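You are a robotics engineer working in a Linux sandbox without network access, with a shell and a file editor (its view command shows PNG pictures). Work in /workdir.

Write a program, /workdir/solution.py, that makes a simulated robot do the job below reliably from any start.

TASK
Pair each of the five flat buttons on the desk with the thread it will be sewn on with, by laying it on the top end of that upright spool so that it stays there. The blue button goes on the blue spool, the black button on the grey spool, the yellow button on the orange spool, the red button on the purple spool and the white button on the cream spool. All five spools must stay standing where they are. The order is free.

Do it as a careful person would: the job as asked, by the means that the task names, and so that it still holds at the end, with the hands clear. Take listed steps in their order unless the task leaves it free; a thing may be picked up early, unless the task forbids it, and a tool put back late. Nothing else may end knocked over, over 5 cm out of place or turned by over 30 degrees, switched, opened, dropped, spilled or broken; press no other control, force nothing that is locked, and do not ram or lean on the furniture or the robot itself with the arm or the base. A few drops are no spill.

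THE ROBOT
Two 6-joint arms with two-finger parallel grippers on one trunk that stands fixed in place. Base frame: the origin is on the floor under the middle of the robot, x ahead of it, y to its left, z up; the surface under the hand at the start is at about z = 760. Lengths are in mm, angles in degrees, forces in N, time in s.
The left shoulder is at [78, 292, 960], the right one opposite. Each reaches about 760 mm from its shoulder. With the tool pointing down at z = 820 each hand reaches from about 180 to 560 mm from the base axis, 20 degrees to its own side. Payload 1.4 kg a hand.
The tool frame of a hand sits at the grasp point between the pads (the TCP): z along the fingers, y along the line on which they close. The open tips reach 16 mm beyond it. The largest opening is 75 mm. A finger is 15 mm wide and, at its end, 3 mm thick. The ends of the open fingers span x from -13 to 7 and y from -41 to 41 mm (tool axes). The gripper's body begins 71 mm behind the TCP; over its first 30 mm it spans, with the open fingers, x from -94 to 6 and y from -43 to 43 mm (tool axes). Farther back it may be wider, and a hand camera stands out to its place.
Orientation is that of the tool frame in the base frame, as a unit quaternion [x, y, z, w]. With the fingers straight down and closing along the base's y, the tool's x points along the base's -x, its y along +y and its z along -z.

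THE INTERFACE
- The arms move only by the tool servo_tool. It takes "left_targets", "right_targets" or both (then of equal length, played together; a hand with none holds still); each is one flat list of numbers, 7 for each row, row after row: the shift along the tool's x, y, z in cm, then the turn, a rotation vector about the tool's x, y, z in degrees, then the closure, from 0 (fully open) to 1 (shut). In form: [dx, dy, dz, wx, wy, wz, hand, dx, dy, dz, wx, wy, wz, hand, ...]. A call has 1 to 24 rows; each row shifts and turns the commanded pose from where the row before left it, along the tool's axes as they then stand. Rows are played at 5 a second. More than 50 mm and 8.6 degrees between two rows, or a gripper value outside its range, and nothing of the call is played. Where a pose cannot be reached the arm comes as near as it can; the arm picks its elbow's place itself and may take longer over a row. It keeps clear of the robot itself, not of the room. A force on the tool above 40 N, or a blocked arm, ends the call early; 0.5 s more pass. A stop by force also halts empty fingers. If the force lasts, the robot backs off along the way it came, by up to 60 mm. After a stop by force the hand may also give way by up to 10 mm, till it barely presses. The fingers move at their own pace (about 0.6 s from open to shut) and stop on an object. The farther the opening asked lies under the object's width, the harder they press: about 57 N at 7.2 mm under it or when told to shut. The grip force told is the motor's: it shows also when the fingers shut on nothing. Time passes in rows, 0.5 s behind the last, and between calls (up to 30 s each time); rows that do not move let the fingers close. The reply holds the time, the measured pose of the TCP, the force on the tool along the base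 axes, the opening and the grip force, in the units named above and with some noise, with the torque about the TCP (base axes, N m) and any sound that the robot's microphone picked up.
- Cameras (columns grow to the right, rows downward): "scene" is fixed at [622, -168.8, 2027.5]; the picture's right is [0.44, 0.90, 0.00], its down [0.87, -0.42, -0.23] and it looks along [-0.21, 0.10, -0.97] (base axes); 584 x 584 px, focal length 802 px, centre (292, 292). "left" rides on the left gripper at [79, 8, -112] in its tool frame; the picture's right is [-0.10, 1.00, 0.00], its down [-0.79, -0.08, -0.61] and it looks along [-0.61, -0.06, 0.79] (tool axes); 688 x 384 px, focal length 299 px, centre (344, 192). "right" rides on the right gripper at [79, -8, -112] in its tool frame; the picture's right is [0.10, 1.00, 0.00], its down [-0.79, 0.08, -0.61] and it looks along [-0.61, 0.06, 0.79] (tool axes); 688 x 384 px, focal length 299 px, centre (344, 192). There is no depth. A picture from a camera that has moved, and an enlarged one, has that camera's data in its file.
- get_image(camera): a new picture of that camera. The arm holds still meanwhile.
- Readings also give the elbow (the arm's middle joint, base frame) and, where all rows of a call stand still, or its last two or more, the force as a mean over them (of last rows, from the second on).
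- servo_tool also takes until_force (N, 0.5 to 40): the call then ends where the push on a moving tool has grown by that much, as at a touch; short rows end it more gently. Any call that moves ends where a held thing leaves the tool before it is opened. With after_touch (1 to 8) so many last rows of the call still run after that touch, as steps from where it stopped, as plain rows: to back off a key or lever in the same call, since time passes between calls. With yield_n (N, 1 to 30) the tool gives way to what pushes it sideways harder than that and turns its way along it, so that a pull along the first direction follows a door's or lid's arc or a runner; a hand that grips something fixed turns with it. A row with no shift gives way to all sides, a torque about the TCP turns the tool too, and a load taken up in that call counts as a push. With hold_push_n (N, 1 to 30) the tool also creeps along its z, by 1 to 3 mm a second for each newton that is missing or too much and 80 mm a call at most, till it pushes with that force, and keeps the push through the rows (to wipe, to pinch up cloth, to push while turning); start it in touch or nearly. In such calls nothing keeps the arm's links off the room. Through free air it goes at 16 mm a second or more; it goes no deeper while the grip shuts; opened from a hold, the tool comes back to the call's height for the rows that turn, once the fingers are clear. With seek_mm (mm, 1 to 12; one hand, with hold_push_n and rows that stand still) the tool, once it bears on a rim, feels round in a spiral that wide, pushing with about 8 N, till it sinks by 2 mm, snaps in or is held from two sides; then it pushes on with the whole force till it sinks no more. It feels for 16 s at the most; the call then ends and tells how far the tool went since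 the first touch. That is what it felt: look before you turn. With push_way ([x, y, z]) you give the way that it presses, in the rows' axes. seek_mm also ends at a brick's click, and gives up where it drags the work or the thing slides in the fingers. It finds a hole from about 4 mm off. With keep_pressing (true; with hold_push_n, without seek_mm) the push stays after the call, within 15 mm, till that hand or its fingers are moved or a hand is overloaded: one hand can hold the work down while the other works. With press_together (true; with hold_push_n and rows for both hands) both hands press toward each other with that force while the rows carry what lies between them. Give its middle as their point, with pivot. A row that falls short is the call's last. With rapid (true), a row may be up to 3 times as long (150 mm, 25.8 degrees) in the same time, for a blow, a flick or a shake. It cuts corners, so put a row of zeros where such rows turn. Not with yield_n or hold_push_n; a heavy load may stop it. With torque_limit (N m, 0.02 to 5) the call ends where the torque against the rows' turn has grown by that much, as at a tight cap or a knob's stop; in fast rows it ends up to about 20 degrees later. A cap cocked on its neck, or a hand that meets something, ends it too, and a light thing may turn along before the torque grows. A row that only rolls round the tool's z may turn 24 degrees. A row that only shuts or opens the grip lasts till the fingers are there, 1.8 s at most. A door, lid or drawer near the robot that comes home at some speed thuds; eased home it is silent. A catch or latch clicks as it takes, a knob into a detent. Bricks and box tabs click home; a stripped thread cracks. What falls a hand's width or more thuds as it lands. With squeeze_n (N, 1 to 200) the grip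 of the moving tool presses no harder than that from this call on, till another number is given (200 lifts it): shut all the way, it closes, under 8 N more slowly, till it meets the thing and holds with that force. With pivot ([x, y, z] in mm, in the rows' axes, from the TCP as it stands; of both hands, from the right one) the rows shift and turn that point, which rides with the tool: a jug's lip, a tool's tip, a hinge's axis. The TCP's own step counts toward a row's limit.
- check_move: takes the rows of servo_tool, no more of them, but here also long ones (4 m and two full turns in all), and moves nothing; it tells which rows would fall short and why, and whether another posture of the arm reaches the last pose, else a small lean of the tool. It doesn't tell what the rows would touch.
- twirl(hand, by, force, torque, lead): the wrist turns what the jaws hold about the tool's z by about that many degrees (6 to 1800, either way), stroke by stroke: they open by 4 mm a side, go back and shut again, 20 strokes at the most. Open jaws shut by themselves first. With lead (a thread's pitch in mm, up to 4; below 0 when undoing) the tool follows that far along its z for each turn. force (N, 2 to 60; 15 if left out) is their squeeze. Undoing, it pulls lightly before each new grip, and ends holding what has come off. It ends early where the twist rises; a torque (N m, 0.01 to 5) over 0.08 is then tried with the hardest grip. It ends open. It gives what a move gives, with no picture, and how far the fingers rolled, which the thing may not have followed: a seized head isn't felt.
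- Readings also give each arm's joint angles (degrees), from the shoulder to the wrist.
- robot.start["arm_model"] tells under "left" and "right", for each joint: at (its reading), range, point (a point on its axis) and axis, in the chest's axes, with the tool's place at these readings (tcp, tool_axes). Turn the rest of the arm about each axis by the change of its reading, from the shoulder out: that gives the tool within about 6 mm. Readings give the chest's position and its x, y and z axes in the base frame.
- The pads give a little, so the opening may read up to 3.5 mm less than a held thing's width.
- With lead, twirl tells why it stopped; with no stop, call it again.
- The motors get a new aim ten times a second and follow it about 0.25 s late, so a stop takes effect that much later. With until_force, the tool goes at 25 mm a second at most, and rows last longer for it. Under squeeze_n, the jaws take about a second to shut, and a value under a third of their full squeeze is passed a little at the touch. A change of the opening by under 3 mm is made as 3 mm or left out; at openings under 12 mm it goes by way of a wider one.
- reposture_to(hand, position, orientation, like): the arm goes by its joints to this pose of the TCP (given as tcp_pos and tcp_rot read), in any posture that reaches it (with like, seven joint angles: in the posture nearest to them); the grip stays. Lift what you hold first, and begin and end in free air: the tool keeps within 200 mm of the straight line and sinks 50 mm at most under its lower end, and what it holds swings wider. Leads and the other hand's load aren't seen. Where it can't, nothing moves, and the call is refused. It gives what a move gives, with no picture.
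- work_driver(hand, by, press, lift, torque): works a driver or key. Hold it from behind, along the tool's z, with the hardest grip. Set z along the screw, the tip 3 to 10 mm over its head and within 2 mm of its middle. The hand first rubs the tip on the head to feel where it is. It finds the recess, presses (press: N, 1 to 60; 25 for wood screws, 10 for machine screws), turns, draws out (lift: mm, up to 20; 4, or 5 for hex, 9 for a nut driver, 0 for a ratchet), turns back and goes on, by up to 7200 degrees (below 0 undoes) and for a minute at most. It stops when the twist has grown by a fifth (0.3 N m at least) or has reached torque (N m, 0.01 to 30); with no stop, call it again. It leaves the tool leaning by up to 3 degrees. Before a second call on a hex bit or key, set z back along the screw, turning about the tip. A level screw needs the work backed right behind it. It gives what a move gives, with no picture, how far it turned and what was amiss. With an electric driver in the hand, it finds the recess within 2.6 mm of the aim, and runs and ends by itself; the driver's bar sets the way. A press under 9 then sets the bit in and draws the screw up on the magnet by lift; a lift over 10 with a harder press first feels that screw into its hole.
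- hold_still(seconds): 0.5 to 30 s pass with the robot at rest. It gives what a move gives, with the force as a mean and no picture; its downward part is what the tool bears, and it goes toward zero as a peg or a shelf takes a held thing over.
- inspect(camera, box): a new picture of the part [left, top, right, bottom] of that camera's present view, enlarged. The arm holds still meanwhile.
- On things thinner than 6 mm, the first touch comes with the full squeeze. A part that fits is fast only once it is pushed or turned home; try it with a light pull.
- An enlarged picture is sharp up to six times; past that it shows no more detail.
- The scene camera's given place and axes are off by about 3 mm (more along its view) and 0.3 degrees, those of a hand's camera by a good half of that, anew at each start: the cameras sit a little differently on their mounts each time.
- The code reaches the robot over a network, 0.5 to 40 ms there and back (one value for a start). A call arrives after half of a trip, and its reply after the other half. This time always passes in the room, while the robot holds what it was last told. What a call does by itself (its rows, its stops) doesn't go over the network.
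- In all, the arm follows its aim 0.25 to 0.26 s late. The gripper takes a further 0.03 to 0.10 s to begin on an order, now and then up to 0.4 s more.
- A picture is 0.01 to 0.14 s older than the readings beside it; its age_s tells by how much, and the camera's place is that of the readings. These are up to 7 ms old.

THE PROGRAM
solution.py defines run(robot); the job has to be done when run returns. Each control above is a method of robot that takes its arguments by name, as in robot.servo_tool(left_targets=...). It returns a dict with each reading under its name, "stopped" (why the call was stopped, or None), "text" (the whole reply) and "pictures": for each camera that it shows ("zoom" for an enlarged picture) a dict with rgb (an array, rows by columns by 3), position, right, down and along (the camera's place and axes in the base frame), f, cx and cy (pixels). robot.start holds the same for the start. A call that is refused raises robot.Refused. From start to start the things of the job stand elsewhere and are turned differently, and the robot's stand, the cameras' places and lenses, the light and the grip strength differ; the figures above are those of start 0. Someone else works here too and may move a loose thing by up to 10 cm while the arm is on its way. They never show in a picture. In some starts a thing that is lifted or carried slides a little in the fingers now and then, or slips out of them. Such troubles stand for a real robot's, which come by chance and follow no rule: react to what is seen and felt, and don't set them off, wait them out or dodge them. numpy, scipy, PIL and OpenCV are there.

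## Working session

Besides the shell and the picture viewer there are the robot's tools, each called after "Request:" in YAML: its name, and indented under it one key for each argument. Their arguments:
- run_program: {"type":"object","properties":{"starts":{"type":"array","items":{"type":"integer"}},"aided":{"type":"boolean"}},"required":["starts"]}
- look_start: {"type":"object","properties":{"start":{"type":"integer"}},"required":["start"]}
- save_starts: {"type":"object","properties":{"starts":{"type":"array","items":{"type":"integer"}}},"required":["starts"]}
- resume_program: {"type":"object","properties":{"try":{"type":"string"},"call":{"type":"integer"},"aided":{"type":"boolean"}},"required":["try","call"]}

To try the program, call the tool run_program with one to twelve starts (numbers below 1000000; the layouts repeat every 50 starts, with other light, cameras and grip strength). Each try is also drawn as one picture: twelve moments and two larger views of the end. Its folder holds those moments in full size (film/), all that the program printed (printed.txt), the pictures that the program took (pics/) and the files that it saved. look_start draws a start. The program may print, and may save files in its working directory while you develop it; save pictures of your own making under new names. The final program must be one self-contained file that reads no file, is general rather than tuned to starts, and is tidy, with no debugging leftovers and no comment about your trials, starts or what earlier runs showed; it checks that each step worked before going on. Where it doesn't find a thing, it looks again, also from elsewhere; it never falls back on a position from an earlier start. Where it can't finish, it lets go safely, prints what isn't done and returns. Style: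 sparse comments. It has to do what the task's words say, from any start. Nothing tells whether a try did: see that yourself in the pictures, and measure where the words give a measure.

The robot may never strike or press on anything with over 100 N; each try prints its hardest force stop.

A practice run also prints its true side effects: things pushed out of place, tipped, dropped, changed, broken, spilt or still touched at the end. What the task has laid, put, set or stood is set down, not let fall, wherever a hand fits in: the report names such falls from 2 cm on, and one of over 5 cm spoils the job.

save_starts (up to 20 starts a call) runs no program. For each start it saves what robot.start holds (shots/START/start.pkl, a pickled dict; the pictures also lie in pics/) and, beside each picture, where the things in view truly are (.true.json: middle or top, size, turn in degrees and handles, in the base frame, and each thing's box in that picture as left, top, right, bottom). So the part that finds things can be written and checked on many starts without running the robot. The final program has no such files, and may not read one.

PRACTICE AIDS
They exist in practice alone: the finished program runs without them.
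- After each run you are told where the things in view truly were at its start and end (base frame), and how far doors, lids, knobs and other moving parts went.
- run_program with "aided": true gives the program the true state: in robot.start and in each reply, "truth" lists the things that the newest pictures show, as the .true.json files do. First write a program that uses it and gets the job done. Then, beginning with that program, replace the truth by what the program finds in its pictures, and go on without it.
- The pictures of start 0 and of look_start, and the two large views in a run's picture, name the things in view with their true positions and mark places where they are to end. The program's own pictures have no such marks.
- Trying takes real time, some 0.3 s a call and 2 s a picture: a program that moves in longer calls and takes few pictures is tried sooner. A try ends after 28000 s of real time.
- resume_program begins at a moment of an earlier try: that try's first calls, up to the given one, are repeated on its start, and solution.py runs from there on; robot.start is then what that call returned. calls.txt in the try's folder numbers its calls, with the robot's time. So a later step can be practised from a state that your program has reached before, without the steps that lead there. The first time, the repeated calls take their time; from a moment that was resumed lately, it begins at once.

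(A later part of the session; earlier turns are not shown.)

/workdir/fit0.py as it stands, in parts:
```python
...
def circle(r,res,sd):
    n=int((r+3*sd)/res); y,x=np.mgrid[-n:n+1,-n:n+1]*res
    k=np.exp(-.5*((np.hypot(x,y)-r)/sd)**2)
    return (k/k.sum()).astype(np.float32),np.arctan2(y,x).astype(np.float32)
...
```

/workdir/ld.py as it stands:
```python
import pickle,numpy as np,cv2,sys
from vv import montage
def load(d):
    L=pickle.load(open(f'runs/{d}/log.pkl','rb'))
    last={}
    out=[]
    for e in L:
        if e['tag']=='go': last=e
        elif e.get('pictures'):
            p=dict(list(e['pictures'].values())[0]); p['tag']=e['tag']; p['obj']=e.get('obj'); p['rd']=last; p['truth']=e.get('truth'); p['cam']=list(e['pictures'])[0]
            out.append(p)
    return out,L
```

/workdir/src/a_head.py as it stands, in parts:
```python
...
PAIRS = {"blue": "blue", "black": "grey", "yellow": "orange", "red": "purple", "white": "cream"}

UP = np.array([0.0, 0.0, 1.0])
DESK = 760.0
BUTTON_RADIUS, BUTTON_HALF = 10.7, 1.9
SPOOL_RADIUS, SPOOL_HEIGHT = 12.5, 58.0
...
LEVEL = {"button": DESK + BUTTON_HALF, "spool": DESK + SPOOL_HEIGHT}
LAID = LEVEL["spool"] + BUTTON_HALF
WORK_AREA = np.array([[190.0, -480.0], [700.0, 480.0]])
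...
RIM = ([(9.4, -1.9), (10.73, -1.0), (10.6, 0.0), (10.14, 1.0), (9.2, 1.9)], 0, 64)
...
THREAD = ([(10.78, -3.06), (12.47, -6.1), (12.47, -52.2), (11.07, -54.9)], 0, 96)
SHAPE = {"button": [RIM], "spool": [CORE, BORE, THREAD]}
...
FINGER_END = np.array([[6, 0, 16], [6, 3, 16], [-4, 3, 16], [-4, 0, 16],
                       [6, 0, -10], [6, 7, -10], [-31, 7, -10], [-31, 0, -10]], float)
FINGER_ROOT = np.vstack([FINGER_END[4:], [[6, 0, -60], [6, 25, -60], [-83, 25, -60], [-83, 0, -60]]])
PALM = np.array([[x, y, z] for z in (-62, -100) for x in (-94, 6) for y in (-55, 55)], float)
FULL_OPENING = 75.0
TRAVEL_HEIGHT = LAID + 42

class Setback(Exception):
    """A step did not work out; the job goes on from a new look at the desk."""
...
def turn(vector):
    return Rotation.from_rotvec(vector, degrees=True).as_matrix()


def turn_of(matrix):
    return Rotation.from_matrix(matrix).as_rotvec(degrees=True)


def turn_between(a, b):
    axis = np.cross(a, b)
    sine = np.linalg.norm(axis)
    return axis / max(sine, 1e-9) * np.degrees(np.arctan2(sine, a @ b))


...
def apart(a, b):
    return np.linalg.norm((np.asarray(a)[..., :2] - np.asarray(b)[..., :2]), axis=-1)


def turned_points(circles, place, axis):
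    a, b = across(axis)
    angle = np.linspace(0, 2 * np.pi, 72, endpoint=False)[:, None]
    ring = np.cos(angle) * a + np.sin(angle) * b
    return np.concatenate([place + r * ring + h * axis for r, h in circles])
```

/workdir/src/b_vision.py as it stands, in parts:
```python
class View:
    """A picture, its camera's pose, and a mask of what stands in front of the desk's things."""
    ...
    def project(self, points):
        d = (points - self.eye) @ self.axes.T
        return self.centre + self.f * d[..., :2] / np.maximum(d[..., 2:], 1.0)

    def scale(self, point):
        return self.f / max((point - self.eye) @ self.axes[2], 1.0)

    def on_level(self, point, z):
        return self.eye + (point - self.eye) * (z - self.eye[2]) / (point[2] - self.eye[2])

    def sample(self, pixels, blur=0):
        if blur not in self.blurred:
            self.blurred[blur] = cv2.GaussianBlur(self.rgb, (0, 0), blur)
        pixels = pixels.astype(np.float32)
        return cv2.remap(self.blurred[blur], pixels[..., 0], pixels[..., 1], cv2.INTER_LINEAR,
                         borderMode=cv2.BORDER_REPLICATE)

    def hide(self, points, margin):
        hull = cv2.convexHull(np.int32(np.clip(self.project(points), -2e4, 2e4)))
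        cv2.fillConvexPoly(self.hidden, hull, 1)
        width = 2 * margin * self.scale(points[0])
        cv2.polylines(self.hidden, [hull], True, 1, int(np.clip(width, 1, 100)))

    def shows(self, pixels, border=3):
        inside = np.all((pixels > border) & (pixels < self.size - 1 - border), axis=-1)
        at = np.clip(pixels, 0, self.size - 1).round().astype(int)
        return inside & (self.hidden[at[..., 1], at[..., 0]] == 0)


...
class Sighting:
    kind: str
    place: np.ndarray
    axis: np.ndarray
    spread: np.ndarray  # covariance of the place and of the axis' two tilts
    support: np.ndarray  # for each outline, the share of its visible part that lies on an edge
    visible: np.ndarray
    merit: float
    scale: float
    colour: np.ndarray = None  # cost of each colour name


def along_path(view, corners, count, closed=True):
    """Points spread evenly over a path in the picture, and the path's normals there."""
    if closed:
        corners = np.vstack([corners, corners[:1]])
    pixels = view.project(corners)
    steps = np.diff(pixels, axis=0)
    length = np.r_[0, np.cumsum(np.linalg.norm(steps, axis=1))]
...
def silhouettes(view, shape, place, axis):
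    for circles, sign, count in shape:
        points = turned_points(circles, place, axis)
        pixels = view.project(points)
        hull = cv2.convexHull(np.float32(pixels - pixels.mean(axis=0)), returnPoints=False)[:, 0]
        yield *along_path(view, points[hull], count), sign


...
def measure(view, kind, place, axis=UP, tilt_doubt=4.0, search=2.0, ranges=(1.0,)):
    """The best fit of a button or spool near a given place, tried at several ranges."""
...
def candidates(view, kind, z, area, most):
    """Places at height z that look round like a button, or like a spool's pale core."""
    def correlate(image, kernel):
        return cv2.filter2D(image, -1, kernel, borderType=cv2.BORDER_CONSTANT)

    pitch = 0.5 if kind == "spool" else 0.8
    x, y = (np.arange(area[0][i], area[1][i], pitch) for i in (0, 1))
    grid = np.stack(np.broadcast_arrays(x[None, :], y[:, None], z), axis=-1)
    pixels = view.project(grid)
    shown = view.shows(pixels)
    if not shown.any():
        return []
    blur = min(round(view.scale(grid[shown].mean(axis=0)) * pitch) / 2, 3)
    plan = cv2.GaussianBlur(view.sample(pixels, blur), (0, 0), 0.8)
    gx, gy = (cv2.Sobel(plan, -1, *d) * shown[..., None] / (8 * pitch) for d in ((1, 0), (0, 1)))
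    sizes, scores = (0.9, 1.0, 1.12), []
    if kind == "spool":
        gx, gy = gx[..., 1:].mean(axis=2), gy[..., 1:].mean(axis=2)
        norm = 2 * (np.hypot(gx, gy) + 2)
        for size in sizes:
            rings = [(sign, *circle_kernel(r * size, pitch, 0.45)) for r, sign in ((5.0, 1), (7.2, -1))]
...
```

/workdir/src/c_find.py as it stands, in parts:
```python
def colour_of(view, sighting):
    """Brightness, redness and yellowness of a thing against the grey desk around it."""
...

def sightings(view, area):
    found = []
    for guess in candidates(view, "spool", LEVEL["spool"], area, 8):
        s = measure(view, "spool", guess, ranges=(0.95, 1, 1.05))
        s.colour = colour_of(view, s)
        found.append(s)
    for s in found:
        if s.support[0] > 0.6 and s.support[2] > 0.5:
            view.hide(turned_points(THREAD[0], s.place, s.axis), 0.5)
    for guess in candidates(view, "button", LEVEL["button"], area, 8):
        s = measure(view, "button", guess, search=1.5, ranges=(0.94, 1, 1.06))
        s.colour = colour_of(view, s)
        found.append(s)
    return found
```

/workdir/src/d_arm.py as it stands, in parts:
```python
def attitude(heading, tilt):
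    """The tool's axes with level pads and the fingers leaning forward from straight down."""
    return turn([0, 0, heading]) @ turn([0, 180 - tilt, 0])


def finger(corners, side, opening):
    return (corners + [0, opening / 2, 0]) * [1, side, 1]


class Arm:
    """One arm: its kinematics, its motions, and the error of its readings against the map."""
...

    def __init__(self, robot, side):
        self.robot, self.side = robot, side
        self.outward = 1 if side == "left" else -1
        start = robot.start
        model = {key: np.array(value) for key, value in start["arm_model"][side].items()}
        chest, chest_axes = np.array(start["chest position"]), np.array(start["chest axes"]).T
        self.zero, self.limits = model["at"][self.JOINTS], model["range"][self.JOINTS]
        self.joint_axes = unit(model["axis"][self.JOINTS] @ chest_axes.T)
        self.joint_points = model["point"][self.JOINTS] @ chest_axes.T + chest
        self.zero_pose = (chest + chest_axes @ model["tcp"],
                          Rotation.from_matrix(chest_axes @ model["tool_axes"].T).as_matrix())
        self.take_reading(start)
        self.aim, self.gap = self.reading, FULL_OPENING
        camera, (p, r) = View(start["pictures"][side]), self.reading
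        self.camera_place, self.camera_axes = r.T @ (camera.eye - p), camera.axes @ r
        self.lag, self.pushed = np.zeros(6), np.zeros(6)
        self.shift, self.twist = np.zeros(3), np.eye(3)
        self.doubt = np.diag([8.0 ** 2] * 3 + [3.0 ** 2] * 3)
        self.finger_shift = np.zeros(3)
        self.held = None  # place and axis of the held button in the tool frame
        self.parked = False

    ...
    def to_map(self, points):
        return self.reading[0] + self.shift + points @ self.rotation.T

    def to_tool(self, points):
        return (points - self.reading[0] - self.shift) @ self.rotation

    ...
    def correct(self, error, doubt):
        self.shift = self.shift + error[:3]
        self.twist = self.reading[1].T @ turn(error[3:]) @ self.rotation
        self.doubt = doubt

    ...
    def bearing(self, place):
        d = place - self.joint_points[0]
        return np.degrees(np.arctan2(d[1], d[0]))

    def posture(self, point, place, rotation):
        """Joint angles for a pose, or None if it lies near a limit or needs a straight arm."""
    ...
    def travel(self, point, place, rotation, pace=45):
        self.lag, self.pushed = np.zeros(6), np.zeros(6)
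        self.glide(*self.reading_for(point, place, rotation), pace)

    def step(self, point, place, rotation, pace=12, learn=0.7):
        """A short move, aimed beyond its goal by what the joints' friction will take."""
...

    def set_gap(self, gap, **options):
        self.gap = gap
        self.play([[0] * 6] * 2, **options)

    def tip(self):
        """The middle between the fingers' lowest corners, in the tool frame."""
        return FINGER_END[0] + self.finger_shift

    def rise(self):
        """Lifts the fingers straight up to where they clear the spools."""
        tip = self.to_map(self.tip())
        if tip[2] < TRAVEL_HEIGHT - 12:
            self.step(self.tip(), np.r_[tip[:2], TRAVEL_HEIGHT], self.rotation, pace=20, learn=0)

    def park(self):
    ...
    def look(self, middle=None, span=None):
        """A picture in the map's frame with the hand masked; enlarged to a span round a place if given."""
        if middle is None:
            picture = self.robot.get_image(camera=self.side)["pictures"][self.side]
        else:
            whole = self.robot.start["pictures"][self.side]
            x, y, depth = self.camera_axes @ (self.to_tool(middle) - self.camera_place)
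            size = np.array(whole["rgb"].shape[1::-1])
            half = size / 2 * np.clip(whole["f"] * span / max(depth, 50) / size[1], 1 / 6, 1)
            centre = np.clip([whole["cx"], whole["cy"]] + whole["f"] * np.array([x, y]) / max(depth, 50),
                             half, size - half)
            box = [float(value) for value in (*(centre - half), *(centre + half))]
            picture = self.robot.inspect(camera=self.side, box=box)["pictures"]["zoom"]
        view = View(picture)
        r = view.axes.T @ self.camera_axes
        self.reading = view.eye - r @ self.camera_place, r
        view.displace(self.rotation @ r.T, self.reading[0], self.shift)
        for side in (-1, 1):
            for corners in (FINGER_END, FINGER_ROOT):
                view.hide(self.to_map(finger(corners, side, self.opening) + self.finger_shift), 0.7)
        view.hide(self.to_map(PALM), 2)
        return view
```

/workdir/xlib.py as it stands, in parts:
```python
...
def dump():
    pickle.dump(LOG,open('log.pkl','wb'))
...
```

```bash
cd /workdir && cat t7.py; cat runs/008_start1/calls.txt | head -40; python -c "
import pickle
d=pickle.load(open('runs/008_start1/sv.pkl','rb'))
for t in d['truth'][:14]: print(t)
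s=pickle.load(open('shots/0/start.pkl','rb')); print(s.keys()); print(s['arm_model']['left'])
"; ls runs; ls shots/0 shots/0/pics
```

```text
import pickle,sys,time,glob
exec(open('src/a_head.py').read()+open('src/b_vision.py').read()+open('src/c_find.py').read()+open('src/d_arm.py').read())
from ld import load
def tr(T):
    o={'button':[],'spool':[]}
    for t in T:
        k='button' if t['name']=='button' else 'spool' if t['name']=='thread spool' and t['centre'][2]>785 else None
        if k and not any(apart(t['centre'],x)<3 for x in o[k]): o[k].append(np.array(t['centre']))
    return o
R=[]
def do(p,T,src,st,fix=None,rd=None):
    v=View(p)
    if rd is not None:
        for side in(-1,1):
            for c in(FINGER_END,FINGER_ROOT): v.hide(rd[0]+finger(c,side,rd[2])@rd[1].T,1.5)
        v.hide(rd[0]+PALM@rd[1].T,2)
    if fix is not None: v.displace(turn(fix[3:]),v.eye,fix[:3])
    for s in sightings(v,WORK_AREA):
        G=np.array(T[s.kind]); q=v.on_level(s.place,LEVEL[s.kind]); d=apart(G,q); i=d.argmin() if d.min()<(14 if fix is None else 6) and len(G)==5 else -1
        R.append(dict(src=src,st=st,kind=s.kind,i=i,q=q,sup=s.support,vis=s.visible,merit=s.merit,col=s.colour,scale=s.scale,rr=np.linalg.norm(s.place-v.eye)/np.linalg.norm(q-v.eye),lean=lean(s.axis),elev=np.degrees(np.arcsin(-unit(q-v.eye)[2]))))
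G=pickle.load(open('cal.pkl','rb'))
for st in(0,1,3,4,12,16):
    P,L=load(f'006_start{st}'); T=tr(P[0]['truth'])
    for p in P[1:4]: do(p,T,'scene',st)
    for g in G:
        if g['st']==st and g['n']>=3:
            h=g['cam'];rd=(np.array(g['rd'][h+'_tcp_pos']),Rotation.from_quat(g['rd'][h+'_tcp_rot']).as_matrix(),g['rd'][h+'_opening'])
            do(P[g['i']],T,'hand',st,g['x'],rd)
for f in glob.glob('runs/008_*/sv.pkl'):
    d=pickle.load(open(f,'rb')); T=tr(d['truth'])
    for p in d['pics'][1:]: do(p,T,'scene',int(f.split('start')[1].split('/')[0]))
pickle.dump(R,open('sg.pkl','wb'))
1 3.6 s servo_tool
2 6.1 s servo_tool
3 6.1 s get_image
4 6.1 s inspect
5 6.1 s inspect
6 6.1 s inspect
7 6.2 s inspect
8 6.2 s inspect
9 6.2 s inspect
10 9.3 s servo_tool
11 9.3 s get_image
12 9.3 s inspect
13 10.6 s servo_tool
14 13.7 s servo_tool
15 16.8 s servo_tool
16 16.8 s get_image
17 16.8 s inspect
18 17.9 s servo_tool
19 21.0 s servo_tool
{'name': 'button', 'centre': [517.0, -255.0, 762.0], 'size': [22.0, 21.0, 4.0], 'yaw': 149.0, 'tilt': 0, 'foot_top_z': [760.0, 764.0]}
{'name': 'thread spool', 'centre': [557.0, -251.0, 789.0], 'size': [25.0, 25.0, 58.0], 'yaw': -154.0, 'tilt': 0, 'foot_top_z': [760.0, 818.0]}
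{'name': 'button', 'centre': [368.0, -188.0, 762.0], 'size': [22.0, 21.0, 4.0], 'yaw': -144.0, 'tilt': 0, 'foot_top_z': [760.0, 764.0]}
{'name': 'thread spool', 'centre': [540.0, -162.0, 789.0], 'size': [25.0, 25.0, 58.0], 'yaw': 139.0, 'tilt': 0, 'foot_top_z': [760.0, 818.0]}
{'name': 'button', 'centre': [463.0, -99.0, 762.0], 'size': [22.0, 21.0, 4.0], 'yaw': -77.0, 'tilt': 0, 'foot_top_z': [760.0, 764.0]}
{'name': 'thread spool', 'centre': [584.0, -59.0, 789.0], 'size': [25.0, 25.0, 58.0], 'yaw': -128.0, 'tilt': 0, 'foot_top_z': [760.0, 818.0]}
{'name': 'button', 'centre': [355.0, 83.0, 762.0], 'size': [22.0, 21.0, 4.0], 'yaw': 163.0, 'tilt': 0, 'foot_top_z': [760.0, 764.0]}
{'name': 'thread spool', 'centre': [535.0, 97.0, 789.0], 'size': [25.0, 25.0, 58.0], 'yaw': 34.0, 'tilt': 0, 'foot_top_z': [760.0, 818.0]}
{'name': 'button', 'centre': [429.0, 266.0, 762.0], 'size': [22.0, 21.0, 4.0], 'yaw': 146.0, 'tilt': 0, 'foot_top_z': [760.0, 764.0]}
{'name': 'thread spool', 'centre': [553.0, 192.0, 789.0], 'size': [25.0, 25.0, 58.0], 'yaw': 88.0, 'tilt': 0, 'foot_top_z': [760.0, 818.0]}
{'name': 'button', 'centre': [517.0, -255.0, 762.0], 'size': [22.0, 21.0, 4.0], 'yaw': 149.0, 'tilt': 0, 'foot_top_z': [760.0, 764.0]}
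{'name': 'thread spool', 'centre': [557.0, -251.0, 789.0], 'size': [25.0, 25.0, 58.0], 'yaw': -154.0, 'tilt': 0, 'foot_top_z': [760.0, 818.0]}
{'name': 'button', 'centre': [368.0, -188.0, 762.0], 'size': [22.0, 21.0, 4.0], 'yaw': -144.0, 'tilt': 0, 'foot_top_z': [760.0, 764.0]}
{'name': 'thread spool', 'centre': [540.0, -162.0, 789.0], 'size': [25.0, 25.0, 58.0], 'yaw': 139.0, 'tilt': 0, 'foot_top_z': [760.0, 818.0]}
dict_keys(['stopped', 'text', 't', 'left_tcp_pos', 'left_tcp_rot', 'left_force', 'left_ft_torque', 'left_opening', 'left_finger_force', 'left_joint angles', 'left_elbow', 'right_tcp_pos', 'right_tcp_rot', 'right_force', 'right_ft_torque', 'right_opening', 'right_finger_force', 'right_joint angles', 'right_elbow', 'chest position', 'chest axes', 'pictures', 'arm_model'])
{'at': [23.33, 24.5, 0.0, 85.69, 70.17, 89.67, 23.24], 'range': [[-148.0, 173.0], [-88.0, 118.0], [0.0, 0.0], [2.0, 175.0], [-88.0, 88.0], [2.0, 178.0], [-118.0, 118.0]], 'point': [[60.0, 300.0, -40.9], [78.4, 292.1, 0.0], [78.4, 292.1, 0.0], [178.9, 248.7, 240.2], [409.0, 149.4, 212.0], [444.9, 134.0, 137.7], [408.3, 149.5, 102.7]], 'axis': [[0.0, 0.0, -1.0], [0.3961, 0.9182, 0.0], [0.0, 0.0, 0.0], [0.3961, 0.9182, 0.0], [0.3961, 0.9182, 0.0], [0.9182, -0.3961, -0.0062], [0.008, 0.0029, 1.0]], 'slides': [False, False, False, False, False, False, False], 'tcp': [363.3, 149.2, -27.9], 'tool_axes': [[-1.0, 0.0017, 0.008], [0.0017, 1.0, -0.0029], [-0.008, -0.0029, -1.0]]}
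003_start0
004_start0
005_start0
006_start0
006_start1
006_start12
006_start16
006_start3
006_start4
007_start1
007_start19
008_start1
008_start13
008_start17
008_start19
008_start22
008_start6
shots/0:
pics
start.pkl

shots/0/pics:
000_left.json
000_left.png
000_left.true.json
000_right.json
000_right.png
000_right.true.json
000_scene.json
000_scene.png
000_scene.true.json
```

View /workdir/start0/pics/000_scene.png

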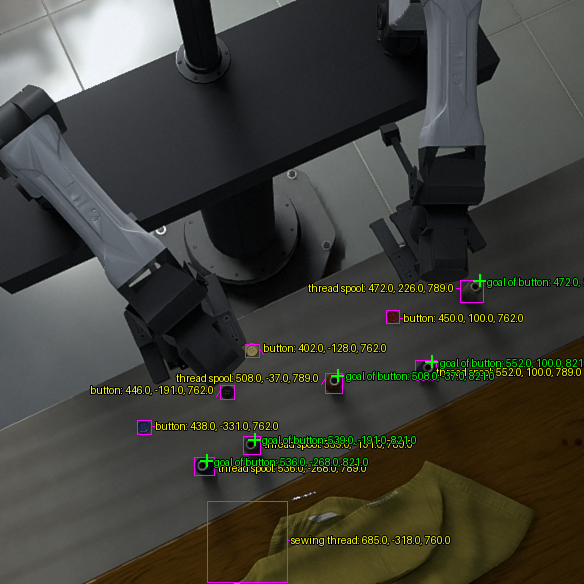

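```bash
cd /workdir && python - <<'E'
import re
s=open('src/a_head.py').read()
s=s.replace('''UP = np.array''','''# Brightness, redness and yellowness against the grey desk, as logarithms.
COLOURS = {
    ("button", "blue"): (0.1, -0.6, -0.65), ("spool", "blue"): (-0.35, -0.3, -0.7),
    ("button", "black"): (-0.6, -0.07, -0.13), ("spool", "grey"): (-0.45, -0.05, -0.1),
    ("button", "yellow"): (0.4, 0.14, 0.9), ("spool", "orange"): (-0.1, 0.55, 0.55),
    ("button", "red"): (0.0, 0.9, -0.04), ("spool", "purple"): (-0.45, 0.3, -0.7),
    ("button", "white"): (0.5, -0.03, -0.06), ("spool", "cream"): (-0.08, 0.01, 0.09),
}
COLOUR_SPREAD = {"button": (0.3, 0.25, 0.3), "spool": (0.25, 0.12, 0.1)}

UP = np.array''',1)
s=s.replace('''FULL_OPENING = 75.0
''','''CAMERA = np.array([[x, y, z] for x, z in ((6, -95), (100, -92), (118, -118)) for y in (-32, 32)], float)
FULL_OPENING, PICK_GAP, RELEASE_GAP = 75.0, 34.0, 40.0
''')
s=s.replace('''def turned_points''','''def square(place, half):
    return np.array([place[:2] - half, place[:2] + half])


def turned_points''')
open('src/a_head.py','w').write(s)

s=open('src/b_vision.py').read()
s=s.replace('''    colour: np.ndarray = None  # cost of each colour name
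''','''    colour: np.ndarray = None

    @property
    def sound(self):
        if self.kind == "button":
            return self.visible[0] > 0.5 and self.support[0] > 0.65 and self.merit > 0.33 * self.visible[0]
        bare = self.visible[0] > 0.4
        return self.visible[2] > 0.3 and self.support[2] > 0.5 and (self.support[0] > 0.6 or not bare)
''')
s=s.replace('''    def sample(self''','''    def footprint(self, z, area):
        """The part of an area at height z that the picture shows, or None."""
        x, y = (np.arange(area[0][i], area[1][i] + 8, 8) for i in (0, 1))
        grid = np.stack(np.broadcast_arrays(x[None, :], y[:, None], z), axis=-1)
        shown = grid[self.shows(self.project(grid))][:, :2]
        return np.array([shown.min(axis=0) - 8, shown.max(axis=0) + 8]) if len(shown) else None

    def sample(self''')
s=s.replace('''    pitch = 0.5 if kind == "spool" else 0.8
''','''    area = view.footprint(z, area)
    if area is None:
        return []
    pitch = 0.5 if kind == "spool" else 0.8
''')
s=s.replace('''    if not shown.any():
        return []
    blur = min(round(view.scale(grid[shown].mean(axis=0)) * pitch) / 2, 3)''','''    blur = min(round(view.scale(grid.mean(axis=(0, 1))) * pitch) / 2, 3)''')
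open('src/b_vision.py','w').write(s)

s=open('src/c_find.py').read()
s=s[:s.index('def sightings')]+'''def sightings(view, area, heights):
    """Bare spools, and buttons at the given heights; each find masks what lies behind it."""
    found = []
    for kind, z in [("spool", LEVEL["spool"])] + [("button", z) for z in heights]:
        for guess in candidates(view, kind, z, area, 8):
            s = measure(view, kind, guess, search=2.0 if kind == "spool" else 1.5, ranges=(0.95, 1, 1.05))
            if not s.sound or s.visible[0] < 0.5:
                continue
            s.colour = colour_of(view, s)
            if s.colour is not None:
                s.level = z
                found.append(s)
                if z > LEVEL["button"]:
                    view.hide(turned_points(THREAD[0] + RIM[0], s.place, s.axis), 0.5)
    return found


def find_near(view, kind, place):
    """The best sound fit of a thing that should be near a place, or None."""
    guesses = [place] + candidates(view, kind, place[2], square(place, 26), 1)
    fits = [measure(view, kind, guess, search=1.5, ranges=(0.97, 1, 1.03)) for guess in guesses]
    return max((s for s in fits if s.sound), key=lambda s: s.merit, default=None)


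'''
open('src/c_find.py','w').write(s)
s=open('src/b_vision.py').read()
s=s.replace('''    colour: np.ndarray = None
''','''    colour: np.ndarray = None
    level: float = None
''')
open('src/b_vision.py','w').write(s)
E
cat > src/e_map.py <<'E'
class Desk:
    """The map: where each button and spool was last seen, under its kind and colour."""

    def __init__(self, robot):
        self.robot = robot
        self.places = {}
        self.lost = set(COLOURS)

    def paired(self, name):
        button, spool = self.places.get(("button", name)), self.places.get(("spool", PAIRS[name]))
        return button is not None and spool is not None and button[2] == LAID and apart(button, spool) < 7

    def scene_views(self):
        """Enlarged, overlapping pictures of the work area."""
        whole = View(self.robot.start["pictures"]["scene"])
        x, y = (np.arange(WORK_AREA[0, i], WORK_AREA[1, i], 20) for i in (0, 1))
        grid = np.array([[a, b, DESK + 30] for a in x for b in y])
        pixels = whole.project(grid)
        pixels = pixels[whole.shows(pixels)]
        half, margin = whole.size[0] / 4.8, 45 * whole.scale(grid.mean(axis=0))
        low = np.maximum(pixels.min(axis=0) - margin, 0) + half
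        high = np.minimum(pixels.max(axis=0) + margin, whole.size) - half
        count = np.ceil(np.maximum(high - low, 0) / (2 * half - 2 * margin)).astype(int) + 1
        for u in np.linspace(low[0], high[0], count[0]):
            for v in np.linspace(low[1], high[1], count[1]):
                if (np.abs(pixels - [u, v]).max(axis=1) < half - margin).any():
                    box = [float(value) for value in (u - half, v - half, u + half, v + half)]
                    yield View(self.robot.inspect(camera="scene", box=box)["pictures"]["zoom"])

    def identify(self, seen, doubt):
        """Names sightings by their colour and by where things were last seen."""
        keys = list(COLOURS)
        cost = np.full((len(seen), len(keys) + len(seen)), 1e3)
        for row, s in zip(cost, seen):
            row[len(keys):] = 16 + 20 * s.merit
            for column, key in enumerate(keys):
                if key[0] == s.kind:
                    distance = apart(s.place, self.places[key]) if key in self.places else np.inf
                    row[column] = (np.sum(((s.colour - COLOURS[key]) / COLOUR_SPREAD[s.kind]) ** 2)
                                   + min((distance / doubt) ** 2, 10))
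        return {keys[column]: seen[row] for row, column in zip(*linear_sum_assignment(cost)) if column < len(keys)}

    def survey(self):
        """Maps the desk anew with the scene camera."""
        seen = []
        for view in self.scene_views():
            for s in sightings(view, WORK_AREA, [LEVEL["button"]]):
                top = view.on_level(s.place, LAID)
                if s.kind == "button" and any(self.paired(name) and apart(top, self.places["button", name]) < 6
                                              for name in PAIRS):
                    s.level = LAID
                s.place = np.r_[view.on_level(s.place, s.level)[:2], s.level]
                seen.append(s)
        seen.sort(key=lambda s: (s.kind == "button", -s.merit))
        seen = [s for i, s in enumerate(seen) if all(apart(s.place, other.place) > 15 for other in seen[:i])]
        self.lost = set(COLOURS)
        for key, s in self.identify(seen, 6).items():
            self.note(key, s.place)

    def note(self, key, place):
        self.places[key] = place
        self.lost.discard(key)
        if place[2] == LAID:
            spool = ("spool", PAIRS[key[1]])
            self.lost.discard(spool)
            if not self.paired(key[1]):
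                self.places[spool] = np.r_[place[:2], LEVEL["spool"]]

    def register(self, arm, seen):
        """Corrects the hand's pose, and the places of things, from named sightings; returns those that fit."""
        slack = {key: 1.0 if key in self.places else 50.0 for key in seen}
        while slack:
            terms = {}
            for key in slack:
                s = seen[key]
                slope = np.eye(5, 6)
                slope[:3, 3:] = np.cross(np.eye(3), np.radians(s.place - arm.to_map(np.zeros(3)))).T
                mapped = np.r_[self.places.get(key, s.place)[:2], s.level]
                miss = np.r_[mapped - s.place, turn_between(s.axis, UP)[:2]]
                tilt = 0.2 if s.kind == "spool" else 0.8
                noise = 6 * s.spread + np.diag([slack[key], slack[key], 0.3, tilt, tilt]) ** 2
                terms[key] = slope, miss, noise, mapped
            doubt = np.linalg.inv(np.linalg.inv(arm.doubt)
                                  + sum(h.T @ np.linalg.solve(n, h) for h, _, n, _ in terms.values()))
            error = doubt @ sum(h.T @ np.linalg.solve(n, m) for h, m, n, _ in terms.values())
            surprise = {key: (m - h @ error) @ np.linalg.solve(n - h @ doubt @ h.T, m - h @ error)
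                        for key, (h, m, n, _) in terms.items()}
            worst = max(surprise, key=surprise.get)
            if surprise[worst] < 25:
                arm.correct(error, doubt)
                for key, (h, m, n, mapped) in terms.items():
                    self.note(key, mapped - np.r_[slack[key] ** 2 * np.linalg.solve(n, m - h @ error)[:2], 0])
                break
            if slack[worst] < 50:
                slack[worst] = 50.0  # it may have been moved
            else:
                del slack[worst]
        return set(slack)

    def clearance(self, points, but):
        """The least distance from points to the things on the desk."""
        least = np.inf
        for key, place in self.places.items():
            if key not in but:
                radius = SPOOL_RADIUS if key[0] == "spool" else BUTTON_RADIUS
                top = place[2] + (BUTTON_HALF if key[0] == "button" else 0)
                aside, above = apart(points, place) - radius, points[:, 2] - top
                gaps = np.where(above > 0, np.hypot(np.maximum(aside, 0), above), np.maximum(aside, above))
                # To brush a button on the desk does no harm; to brush a spool topples it.
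                least = min(least, gaps.min() + (8 if place[2] == LEVEL["button"] else 0))
        return least


E
cat > src/f_job.py <<'E'
def hand_points(opening):
    """Points all over the underside of the fingers, the palm and the camera."""
    def fill(corners):
        share = np.linspace(0, 1, 9)[:, None, None, None]
        return (corners[:, None] + share * (corners[None] - corners[:, None]))[:, *np.triu_indices(len(corners), 1)]

    parts = [finger(corners, side, opening) for corners in (FINGER_END, FINGER_ROOT) for side in (-1, 1)]
    return np.unique(np.vstack([fill(part).reshape(-1, 3) for part in parts + [PALM[:4], CAMERA]]), axis=0)


class Job:
    def __init__(self, robot):
        self.arms = [Arm(robot, side) for side in ("left", "right")]
        self.desk = Desk(robot)

    def look_around(self, arm, place):
        """A wide look from the hand; returns the things that it found."""
        seen = sightings(arm.look(), square(place, 190), [LAID, LEVEL["button"]])
        seen = [s for s in seen if abs(s.place[2] - s.level) < 35]
        return self.desk.register(arm, self.desk.identify(seen, 20))

    def look_at(self, arm, key):
        """A close look at one thing; tells whether it is there."""
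        place = self.desk.places[key]
        middle, span = (place, 50) if key[0] == "button" else (place - 25 * UP, 85)
        s = find_near(arm.look(middle, span), key[0], place)
        if s is None:
            return False
        s.level = place[2]
        return key in self.desk.register(arm, {key: s})

    def fix_on(self, arm, key):
        if not (self.look_at(arm, key) or key in self.look_around(arm, self.desk.places[key])):
            self.desk.lost.add(key)
            raise Setback(f"the {key[1]} {key[0]} is not where it was")

    def view_from(self, arm, place):
        """Looks at a place from a little short of it, high above the spools."""
        heading = 0.6 * arm.bearing(place)
        ahead = turn([0, 0, heading])[:, 0]
        for tilt, back in [(5, 90), (5, 50), (5, 10), (20, 90), (35, 110), (45, 180)]:
            spot, rotation = np.r_[(place - back * ahead)[:2], TRAVEL_HEIGHT + 8], attitude(heading, tilt)
            if (spot[0] > 250 or back == 10) and arm.posture(arm.tip(), spot, rotation) is not None:
                arm.rise()
                arm.travel(arm.tip(), spot, rotation)
                return self.look_around(arm, place)
        return set()

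    def best_heading(self, arm, key, tilt, gap):
        """The cost and heading of the best way to hold the fingers round a button or over a spool."""
        place = np.r_[self.desk.places[key][:2], DESK if key[0] == "button" else LEVEL["spool"]]
        body, options = hand_points(gap) - FINGER_END[0] * [1, 0, 1], []
        line = np.linspace(0, 1, 20)[:, None] * (arm.camera_place - FINGER_END[0])
        for heading in 0.6 * arm.bearing(place) + np.arange(-80, 81, 8):
            rotation = attitude(heading, tilt)
            room = self.desk.clearance(place + body @ rotation.T, [key])
            sight = self.desk.clearance(place + line @ rotation.T, [key])
            cost = (max(18 - room, 0) ** 2 + 5 * max(11 - sight, 0) + ((heading - 0.6 * arm.bearing(place)) / 12) ** 2)
            if room > 3:
                options.append((cost, heading))
        for cost, heading in sorted(options):
            if all(arm.posture(arm.tip(), np.r_[place[:2], z], attitude(heading, tilt)) is not None
                   for z in (TRAVEL_HEIGHT, place[2])):
                return cost, heading
        return np.inf, None

    def plan(self, name, arms):
        """The arm, tilt and heading for a button; the tilt must also do to reach its spool."""
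        best = np.inf, None
        for arm in arms:
            place = self.desk.places["spool", PAIRS[name]]
            for tilt in (12, 18, 6, 24, 30, 36, 42):
                cost = ((tilt - 12) / 5) ** 2 + apart(place, arm.joint_points[0]) / 10
                if cost < best[0]:
                    cost += self.best_heading(arm, ("spool", PAIRS[name]), tilt, RELEASE_GAP)[0]
                if cost < best[0]:
                    more, heading = self.best_heading(arm, ("button", name), tilt, PICK_GAP)
                    if cost + more < best[0]:
                        best = cost + more, (arm, tilt, heading)
        if best[1] is None:
            raise Setback(f"no hand can get at the {name} button and reach its spool")
        return best[1]

    def home_in(self, arm, key, point, rotation, height, within, tries=5):
        """Brings a point of the tool to a height over a thing, by sight."""
        for _ in range(tries):
            arm.step(point, self.desk.places[key] + height * UP, rotation)
            before = self.desk.places[key]
            self.fix_on(arm, key)
            if apart(before, self.desk.places[key]) > 12:
                raise Setback(f"the {key[1]} {key[0]} has moved")
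            miss = arm.to_map(point) - self.desk.places[key] - height * UP
            if np.linalg.norm(miss[:2]) < within and abs(miss[2]) < 0.2 * height + 0.7:
                return True
        return False

    def pick(self, name):
        key = ("button", name)
        arm = self.plan(name, self.arms)[0]
        if key not in self.view_from(arm, self.desk.places[key]):
            self.fix_on(arm, key)
        _, tilt, heading = self.plan(name, [arm])
        rotation = attitude(heading, tilt)
        arm.gap = PICK_GAP
        grip = arm.tip() + rotation.T @ turn([0, 0, heading]) @ [GRIP_AHEAD, 0, BUTTON_HALF]
        arm.travel(grip, np.r_[self.desk.places[key][:2], TRAVEL_HEIGHT], rotation)
        arm.step(grip, np.r_[self.desk.places[key][:2], LAID + 20], rotation)
        self.look_around(arm, self.desk.places[key])
        self.home_in(arm, key, grip, rotation, 70, 3)
        self.home_in(arm, key, grip, rotation, 35, 2.5)
        self.home_in(arm, key, grip, rotation, 9, 1.5)
        arm.touch_down(grip, self.desk.places[key], rotation)
        self.fix_on(arm, key)
        arm.set_gap(0, squeeze_n=SQUEEZE)
        arm.held = arm.to_tool(self.desk.places[key]), arm.rotation.T @ UP
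        self.check_hold(arm)
        del self.desk.places[key]
        arm.rise()
        self.check_hold(arm)
        return arm, tilt

    def check_hold(self, arm):
        """Measures where the button sits between the fingers."""
        if not 15 < arm.opening < 25:
            arm.held = None
            raise Setback("the fingers hold no button")
        (place, axis), arm.held = arm.held, None
        place = arm.to_map(place)
        view = arm.look(place, 45)
        fits = [measure(view, "button", place + arm.rotation @ [x, y, 0], arm.rotation @ axis, 10, 1.5)
                for x in (-2, 0, 2) for y in (-2, 0, 2)]
        s = max(fits, key=lambda s: s.merit)
        arm.held = arm.to_tool(s.place), arm.rotation.T @ s.axis
        return s

    def lay(self, arm, name, tilt):
        key = ("spool", PAIRS[name])
        heading = self.best_heading(arm, key, tilt, RELEASE_GAP)[1]
        rotation = attitude(heading, tilt)
        arm.travel(arm.held[0], np.r_[self.desk.places[key][:2], TRAVEL_HEIGHT], rotation)
        self.look_around(arm, self.desk.places[key])
        self.check_hold(arm)
        point = arm.held[0] - BUTTON_HALF * arm.held[1]
        self.home_in(arm, key, point, rotation, 22, 2)
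        self.home_in(arm, key, point, rotation, 7, 1.2)
        self.home_in(arm, key, point, rotation, 1.5, 1.5)
        arm.set_gap(RELEASE_GAP)
        arm.held = None
        arm.rise()
        self.desk.places["button", name] = self.desk.places[key] + BUTTON_HALF * UP
        self.look_at(arm, ("button", name))

    def survey(self):
        for arm in self.arms:
            arm.park()
        self.desk.survey()


GRIP_AHEAD, SQUEEZE = 2.5, 25


def run(robot):
    job = Job(robot)
    job.survey()
    for name in PAIRS:
        try:
            arm, tilt = job.pick(name)
            for other in job.arms:
                if other is not arm: other.park()
            job.lay(arm, name, tilt)
        except Setback as setback:
            print(setback)
            for arm in job.arms:
                if not arm.parked: arm.set_gap(40)
                arm.held = None
        job.survey()
E
python - <<'E'
s=open('/workdir/src/d_arm.py').read()
s=s.replace('''    def set_gap(self''','''    def touch_down(self, point, place, rotation):
        """Lowers the hand in short steps until the desk stops it."""
        self.step(point, place + 3 * UP, rotation, learn=0)
        for depth in (0, 3, 6, 9):
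            before = self.reading[0][2]
            self.step(point, place - depth * UP, rotation, learn=0)
            if depth and before - self.reading[0][2] < 1.2:
                return

    def set_gap(self''')
s=s.replace('''        view.hide(self.to_map(PALM), 2)
''','''        view.hide(self.to_map(PALM), 2)
        if self.held:
            view.hide(self.to_map(turned_points(RIM[0], *self.held)), 0.8)
''')
open('/workdir/src/d_arm.py','w').write(s)
E
cat > dbg.py <<'E'


# ---- debug wrapper
import time,pickle,traceback
np.set_printoptions(suppress=True,precision=1,linewidth=200)
LOG=[];T0=time.time();STATE={'truth':None,'n':0,'t':0}
def _draw(v,s,gain=1.5,out=260):
    c=v.project(s.place-(0 if s.kind=='button' else 25)*s.axis); w=(22 if s.kind=='button' else 42)*s.scale; z=out/2/w
    M=np.array([[z,0,out/2-z*c[0]],[0,z,out/2-z*c[1]]])
    im=cv2.warpAffine(np.clip(v.rgb[:,:,::-1]*gain,0,255).astype(np.uint8),M,(out,out),flags=cv2.INTER_AREA)
    for pts,nor,sg in silhouettes(v,SHAPE[s.kind],s.place,s.axis):
        u=v.project(pts)
        for p,ok in zip(u@M[:,:2].T+M[:,2],v.shows(u)): cv2.circle(im,(int(p[0]*8),int(p[1]*8)),6,(0,255,0) if ok else (0,0,255),-1,cv2.LINE_AA,3)
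    cv2.putText(im,str(STATE['n']),(3,14),0,0.5,(255,255,255))
    return im
def _s(s): return f"{s.kind} {s.place} lean{turn_between(s.axis,UP)[:2]} sup{(s.support*100).astype(int)} vis{(s.visible*100).astype(int)} m{s.merit:.2f}"+('' if s.colour is None else f" col{np.round(s.colour*100).astype(int)}")
def _wrap(cls,name,after=None,before=None):
    f=getattr(cls,name)
    def g(*a,**k):
        if before: before(*a,**k)
        r=f(*a,**k)
        if after: after(r,*a,**k)
        return r
    setattr(cls,name,g)
IMS=[]
def _look(v,arm,*a,**k):
    STATE['view']=v;STATE['n']+=1
    LOG.append(dict(n=STATE['n'],jpg=cv2.imencode('.png',v.rgb.astype(np.uint8))[1],eye=v.eye,axes=v.axes,f=v.f,centre=v.centre,hidden=cv2.imencode('.png',v.hidden)[1],tcp=arm.to_map(np.zeros(3)),rot=arm.rotation,opening=arm.opening,held=arm.held,side=arm.side,places=dict(STATE['job'].desk.places),args=a,truth=STATE['truth'],fs=arm.finger_shift))
_wrap(Arm,'look',_look)
def _reg0(d,arm,seen): STATE['old']=(arm.shift.copy(),arm.rotation.copy(),dict(d.places))
def _reg(r,d,arm,seen):
    o=STATE['old']
    for k,s in seen.items():
        print(f"   #{STATE['n']} {'ok ' if k in r else 'OUT'} {k[1]} {_s(s)} mv{(d.places[k]-o[2].get(k,d.places[k]))[:2] if k in d.places else ''}")
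        if len(seen)==1: IMS.append(_draw(STATE['view'],s))
    print(f"   #{STATE['n']} dshift{arm.shift-o[0]} dtw{turn_of(arm.rotation@o[1].T)} shift{arm.shift} sd{np.sqrt(np.diag(arm.doubt))}")
_wrap(Desk,'register',_reg,_reg0)
def _step(r,arm,point,place,rotation,**k): print(f"  step to {place} miss{arm.to_map(point)-place} rot{turn_of(arm.rotation@rotation.T)} lag{arm.lag} F{STATE['reply'][arm.side+'_force']}")
_wrap(Arm,'step',_step)
_wrap(Arm,'travel',lambda r,arm,point,place,rotation,**k:print(f"  travel {arm.side} to {place} miss{arm.to_map(point)-place} t={STATE['t']}"))
_wrap(Arm,'set_gap',lambda r,arm,gap,**k:print(f"  gap {gap} -> {arm.opening} force {STATE['reply'][arm.side+'_finger_force']}",_tr()))
_wrap(Job,'plan',lambda r,j,name,arms:print('PLAN',name,r[0].side,r[1],round(r[2]),'real',round(time.time()-T0)))
def _hold(s,j,arm):
    if s is not None:
        print(f"   #{STATE['n']} HELD {arm.held[0]} axis{arm.held[1]*57.3} open {arm.opening} {_s(s)}"); IMS.append(_draw(STATE['view'],s))
_wrap(Job,'check_hold',_hold)
def _home(r,j,arm,key,point,rotation,height,*a,**k): print(f"  HOME {key[1]} h={height} {r} miss{arm.to_map(point)-j.desk.places[key]-height*UP}")
_wrap(Job,'home_in',_home)
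def _fix(r,j,arm,key): print(f"   target in tool {arm.to_tool(j.desk.places[key])} tip z {arm.to_map(arm.tip())[2]-DESK:.1f}")
_wrap(Job,'fix_on',_fix)
def _tr():
    return ''
def _ident(r,d,seen,doubt):
    for s in seen:
        k=[k for k in r if r[k] is s]
        if not k or doubt<10: print('    seen',k[0][1] if k else '-----',_s(s))
_wrap(Desk,'identify',_ident)
_wrap(Desk,'survey',lambda r,d:print('SURVEY lost',d.lost,'paired',[n for n in PAIRS if d.paired(n)],'real',round(time.time()-T0)))
_wrap(Job,'__init__',before=lambda j,r:STATE.update(job=j))
class Spy:
    def __init__(s,r): s.r=r
    def __getattr__(s,n):
        f=getattr(s.r,n)
        if n in('start','Refused'): return f
        def g(*a,**k):
            x=f(*a,**k)
            if 'truth' in x: STATE['truth']=x['truth']
            if 't' in x: STATE['reply']=x;STATE['t']=x['t']
            if x.get('stopped') or 'sound' in x.get('text','').lower() or 'hear' in x.get('text','').lower(): print('!!!!',n,x['text'][:600])
            return x
        return g
_run=run
def run(robot):
    try: _run(Spy(robot))
    except Exception: traceback.print_exc(); print(traceback.format_exc())
    pickle.dump(LOG,open('log.pkl','wb'))
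    for p in range(0,len(IMS),30):
        ims=IMS[p:p+30]; ims+=[np.zeros_like(ims[0])]*(-len(ims)%6)
        cv2.imwrite(f'fits{p//30}.jpg',np.vstack([np.hstack(ims[i:i+6]) for i in range(0,len(ims),6)]))
    print('\n'*3+'end real',round(time.time()-T0),'t',STATE['t'])
E
cat > mk.sh <<'E'
cd /workdir; cat src/*.py "$@" > solution.py; python -c "import solution"
E
sh mk.sh dbg.py; python --version
cat > t9.py <<'E'
import pickle,time,glob
exec(''.join(open(f).read() for f in sorted(glob.glob('src/*.py'))))
class R: pass
worst=[]
for st in range(30):
    r=R(); r.start=pickle.load(open(f'shots/{st}/start.pkl','rb'))
    import json
    T=json.load(open(f'shots/{st}/pics/000_scene.true.json'))
    T=T if isinstance(T,list) else T['things']
    j=Job(r)
    B=sorted([t['centre'] if 'centre' in t else t['middle'] for t in T if t['name']=='button'],key=lambda c:c[1]);S=sorted([t['centre'] for t in T if t['name']=='thread spool' and t['centre'][2]>785],key=lambda c:c[1])
    if len(B)<5 or len(S)<5: print(st,'incomplete',len(B),len(S)); continue
    for n,b,s in zip(PAIRS,B,S):
        j.desk.places['button',n]=np.r_[b[:2],LEVEL['button']];j.desk.places['spool',PAIRS[n]]=np.r_[s[:2],LEVEL['spool']]
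    t=time.time();o=[]
    for n in PAIRS:
        try:
            a,tilt,h=j.plan(n,j.arms); p=np.r_[j.desk.places['button',n][:2],DESK]
            room=j.desk.clearance(p+(hand_points(34)-FINGER_END[0])@attitude(h,tilt).T,[('button',n)])
            o.append(f'{a.side[0]} {tilt} h{h:.0f} r{room:.0f}')
        except Setback as e: o.append('FAIL')
    print(st,' | '.join(o),round(time.time()-t,1))
E
python t9.py
```

```text
Python 3.13.15
0 r 12 h-3 r38 | r 12 h9 r26 | r 18 h16 r51 | l 18 h-16 r41 | l 12 h-14 r44 2.4
1 r 36 h3 r15 | r 12 h12 r89 | r 30 h16 r47 | l 18 h-22 r94 | l 12 h-3 r53 3.3
2 r 24 h-7 r18 | r 12 h31 r19 | l 18 h-41 r18 | l 12 h-14 r47 | l 12 h-0 r75 2.4
3 r 18 h-5 r52 | r 18 h5 r18 | r 30 h11 r22 | l 18 h-23 r38 | l 18 h-26 r19 3.5
4 r 36 h-32 r16 | r 18 h31 r18 | r 18 h36 r19 | l 12 h-33 r20 | l 30 h-35 r16 2.6
5 r 18 h-4 r21 | r 18 h61 r17 | r 12 h32 r18 | l 12 h-22 r74 | l 12 h-12 r74 2.6
6 r 12 h-6 r46 | r 24 h-32 r18 | r 12 h13 r30 | l 42 h-32 r19 | l 24 h5 r16 3.8
7 r 12 h11 r73 | r 18 h16 r47 | l 24 h-25 r26 | l 18 h-12 r28 | l 12 h2 r34 2.6
8 r 18 h0 r65 | r 18 h11 r49 | r 30 h16 r51 | l 30 h15 r18 | l 24 h-22 r20 4.1
9 r 12 h2 r72 | r 12 h14 r37 | r 18 h14 r34 | l 12 h-22 r34 | l 12 h-12 r82 2.7
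10 r 12 h10 r18 | r 12 h-6 r20 | r 30 h18 r26 | l 12 h-21 r45 | l 12 h-14 r45 2.6
11 r 12 h4 r90 | r 12 h14 r41 | r 12 h22 r57 | l 12 h-24 r34 | l 18 h-19 r18 2.2
12 r 12 h9 r17 | r 12 h40 r16 | l 12 h-28 r32 | l 12 h-20 r56 | l 12 h-2 r74 1.6
13 r 12 h0 r27 | r 12 h7 r32 | l 36 h-47 r18 | l 18 h-23 r52 | l 12 h-16 r29 2.4
14 r 12 h-1 r84 | r 24 h-6 r19 | r 18 h19 r42 | l 24 h-1 r18 | l 12 h-6 r47 2.5
15 r 12 h-5 r58 | r 12 h6 r35 | r 30 h-23 r18 | l 18 h-28 r107 | l 12 h-15 r20 3.0
16 r 18 h9 r21 | r 18 h19 r45 | l 30 h-25 r41 | l 24 h5 r20 | l 42 h36 r16 3.5
17 r 12 h-4 r91 | r 12 h6 r39 | r 18 h18 r93 | l 24 h-21 r45 | l 30 h-19 r20 2.8
18 r 12 h-0 r92 | r 12 h13 r44 | r 12 h34 r22 | l 12 h-24 r47 | l 24 h6 r19 1.8
19 r 12 h-4 r41 | r 24 h7 r22 | r 24 h12 r21 | l 18 h-19 r51 | l 24 h-8 r89 3.1
20 r 24 h6 r21 | r 6 h80 r19 | l 18 h-35 r92 | l 12 h-14 r34 | l 12 h-4 r68 1.9
21 r 12 h2 r19 | r 12 h14 r73 | r 24 h15 r44 | l 18 h-15 r22 | l 12 h-7 r30 2.8
22 r 12 h12 r37 | r 12 h28 r20 | r 12 h28 r62 | l 12 h-18 r45 | l 12 h-7 r36 1.4
23 r 18 h15 r16 | r 12 h15 r45 | l 36 h-26 r55 | l 18 h-11 r72 | l 24 h1 r15 2.9
24 r 12 h-5 r52 | r 12 h8 r47 | r 12 h21 r17 | l 30 h-20 r20 | l 18 h-9 r58 3.6
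25 r 12 h-6 r39 | r 12 h5 r41 | r 12 h14 r68 | l 24 h-12 r17 | l 12 h-18 r41 3.2
26 r 12 h1 r61 | r 12 h9 r44 | r 36 h16 r56 | l 12 h-21 r72 | l 18 h-1 r17 2.9
27 r 12 h-3 r75 | r 18 h11 r18 | l 42 h-38 r19 | l 12 h-22 r48 | l 12 h-7 r38 2.3
28 r 12 h1 r66 | r 12 h13 r38 | r 24 h19 r36 | l 12 h-18 r66 | l 12 h-4 r54 2.3
29 r 12 h1 r39 | r 12 h10 r45 | r 18 h20 r82 | l 12 h-24 r79 | l 42 h0 r13 2.8
```

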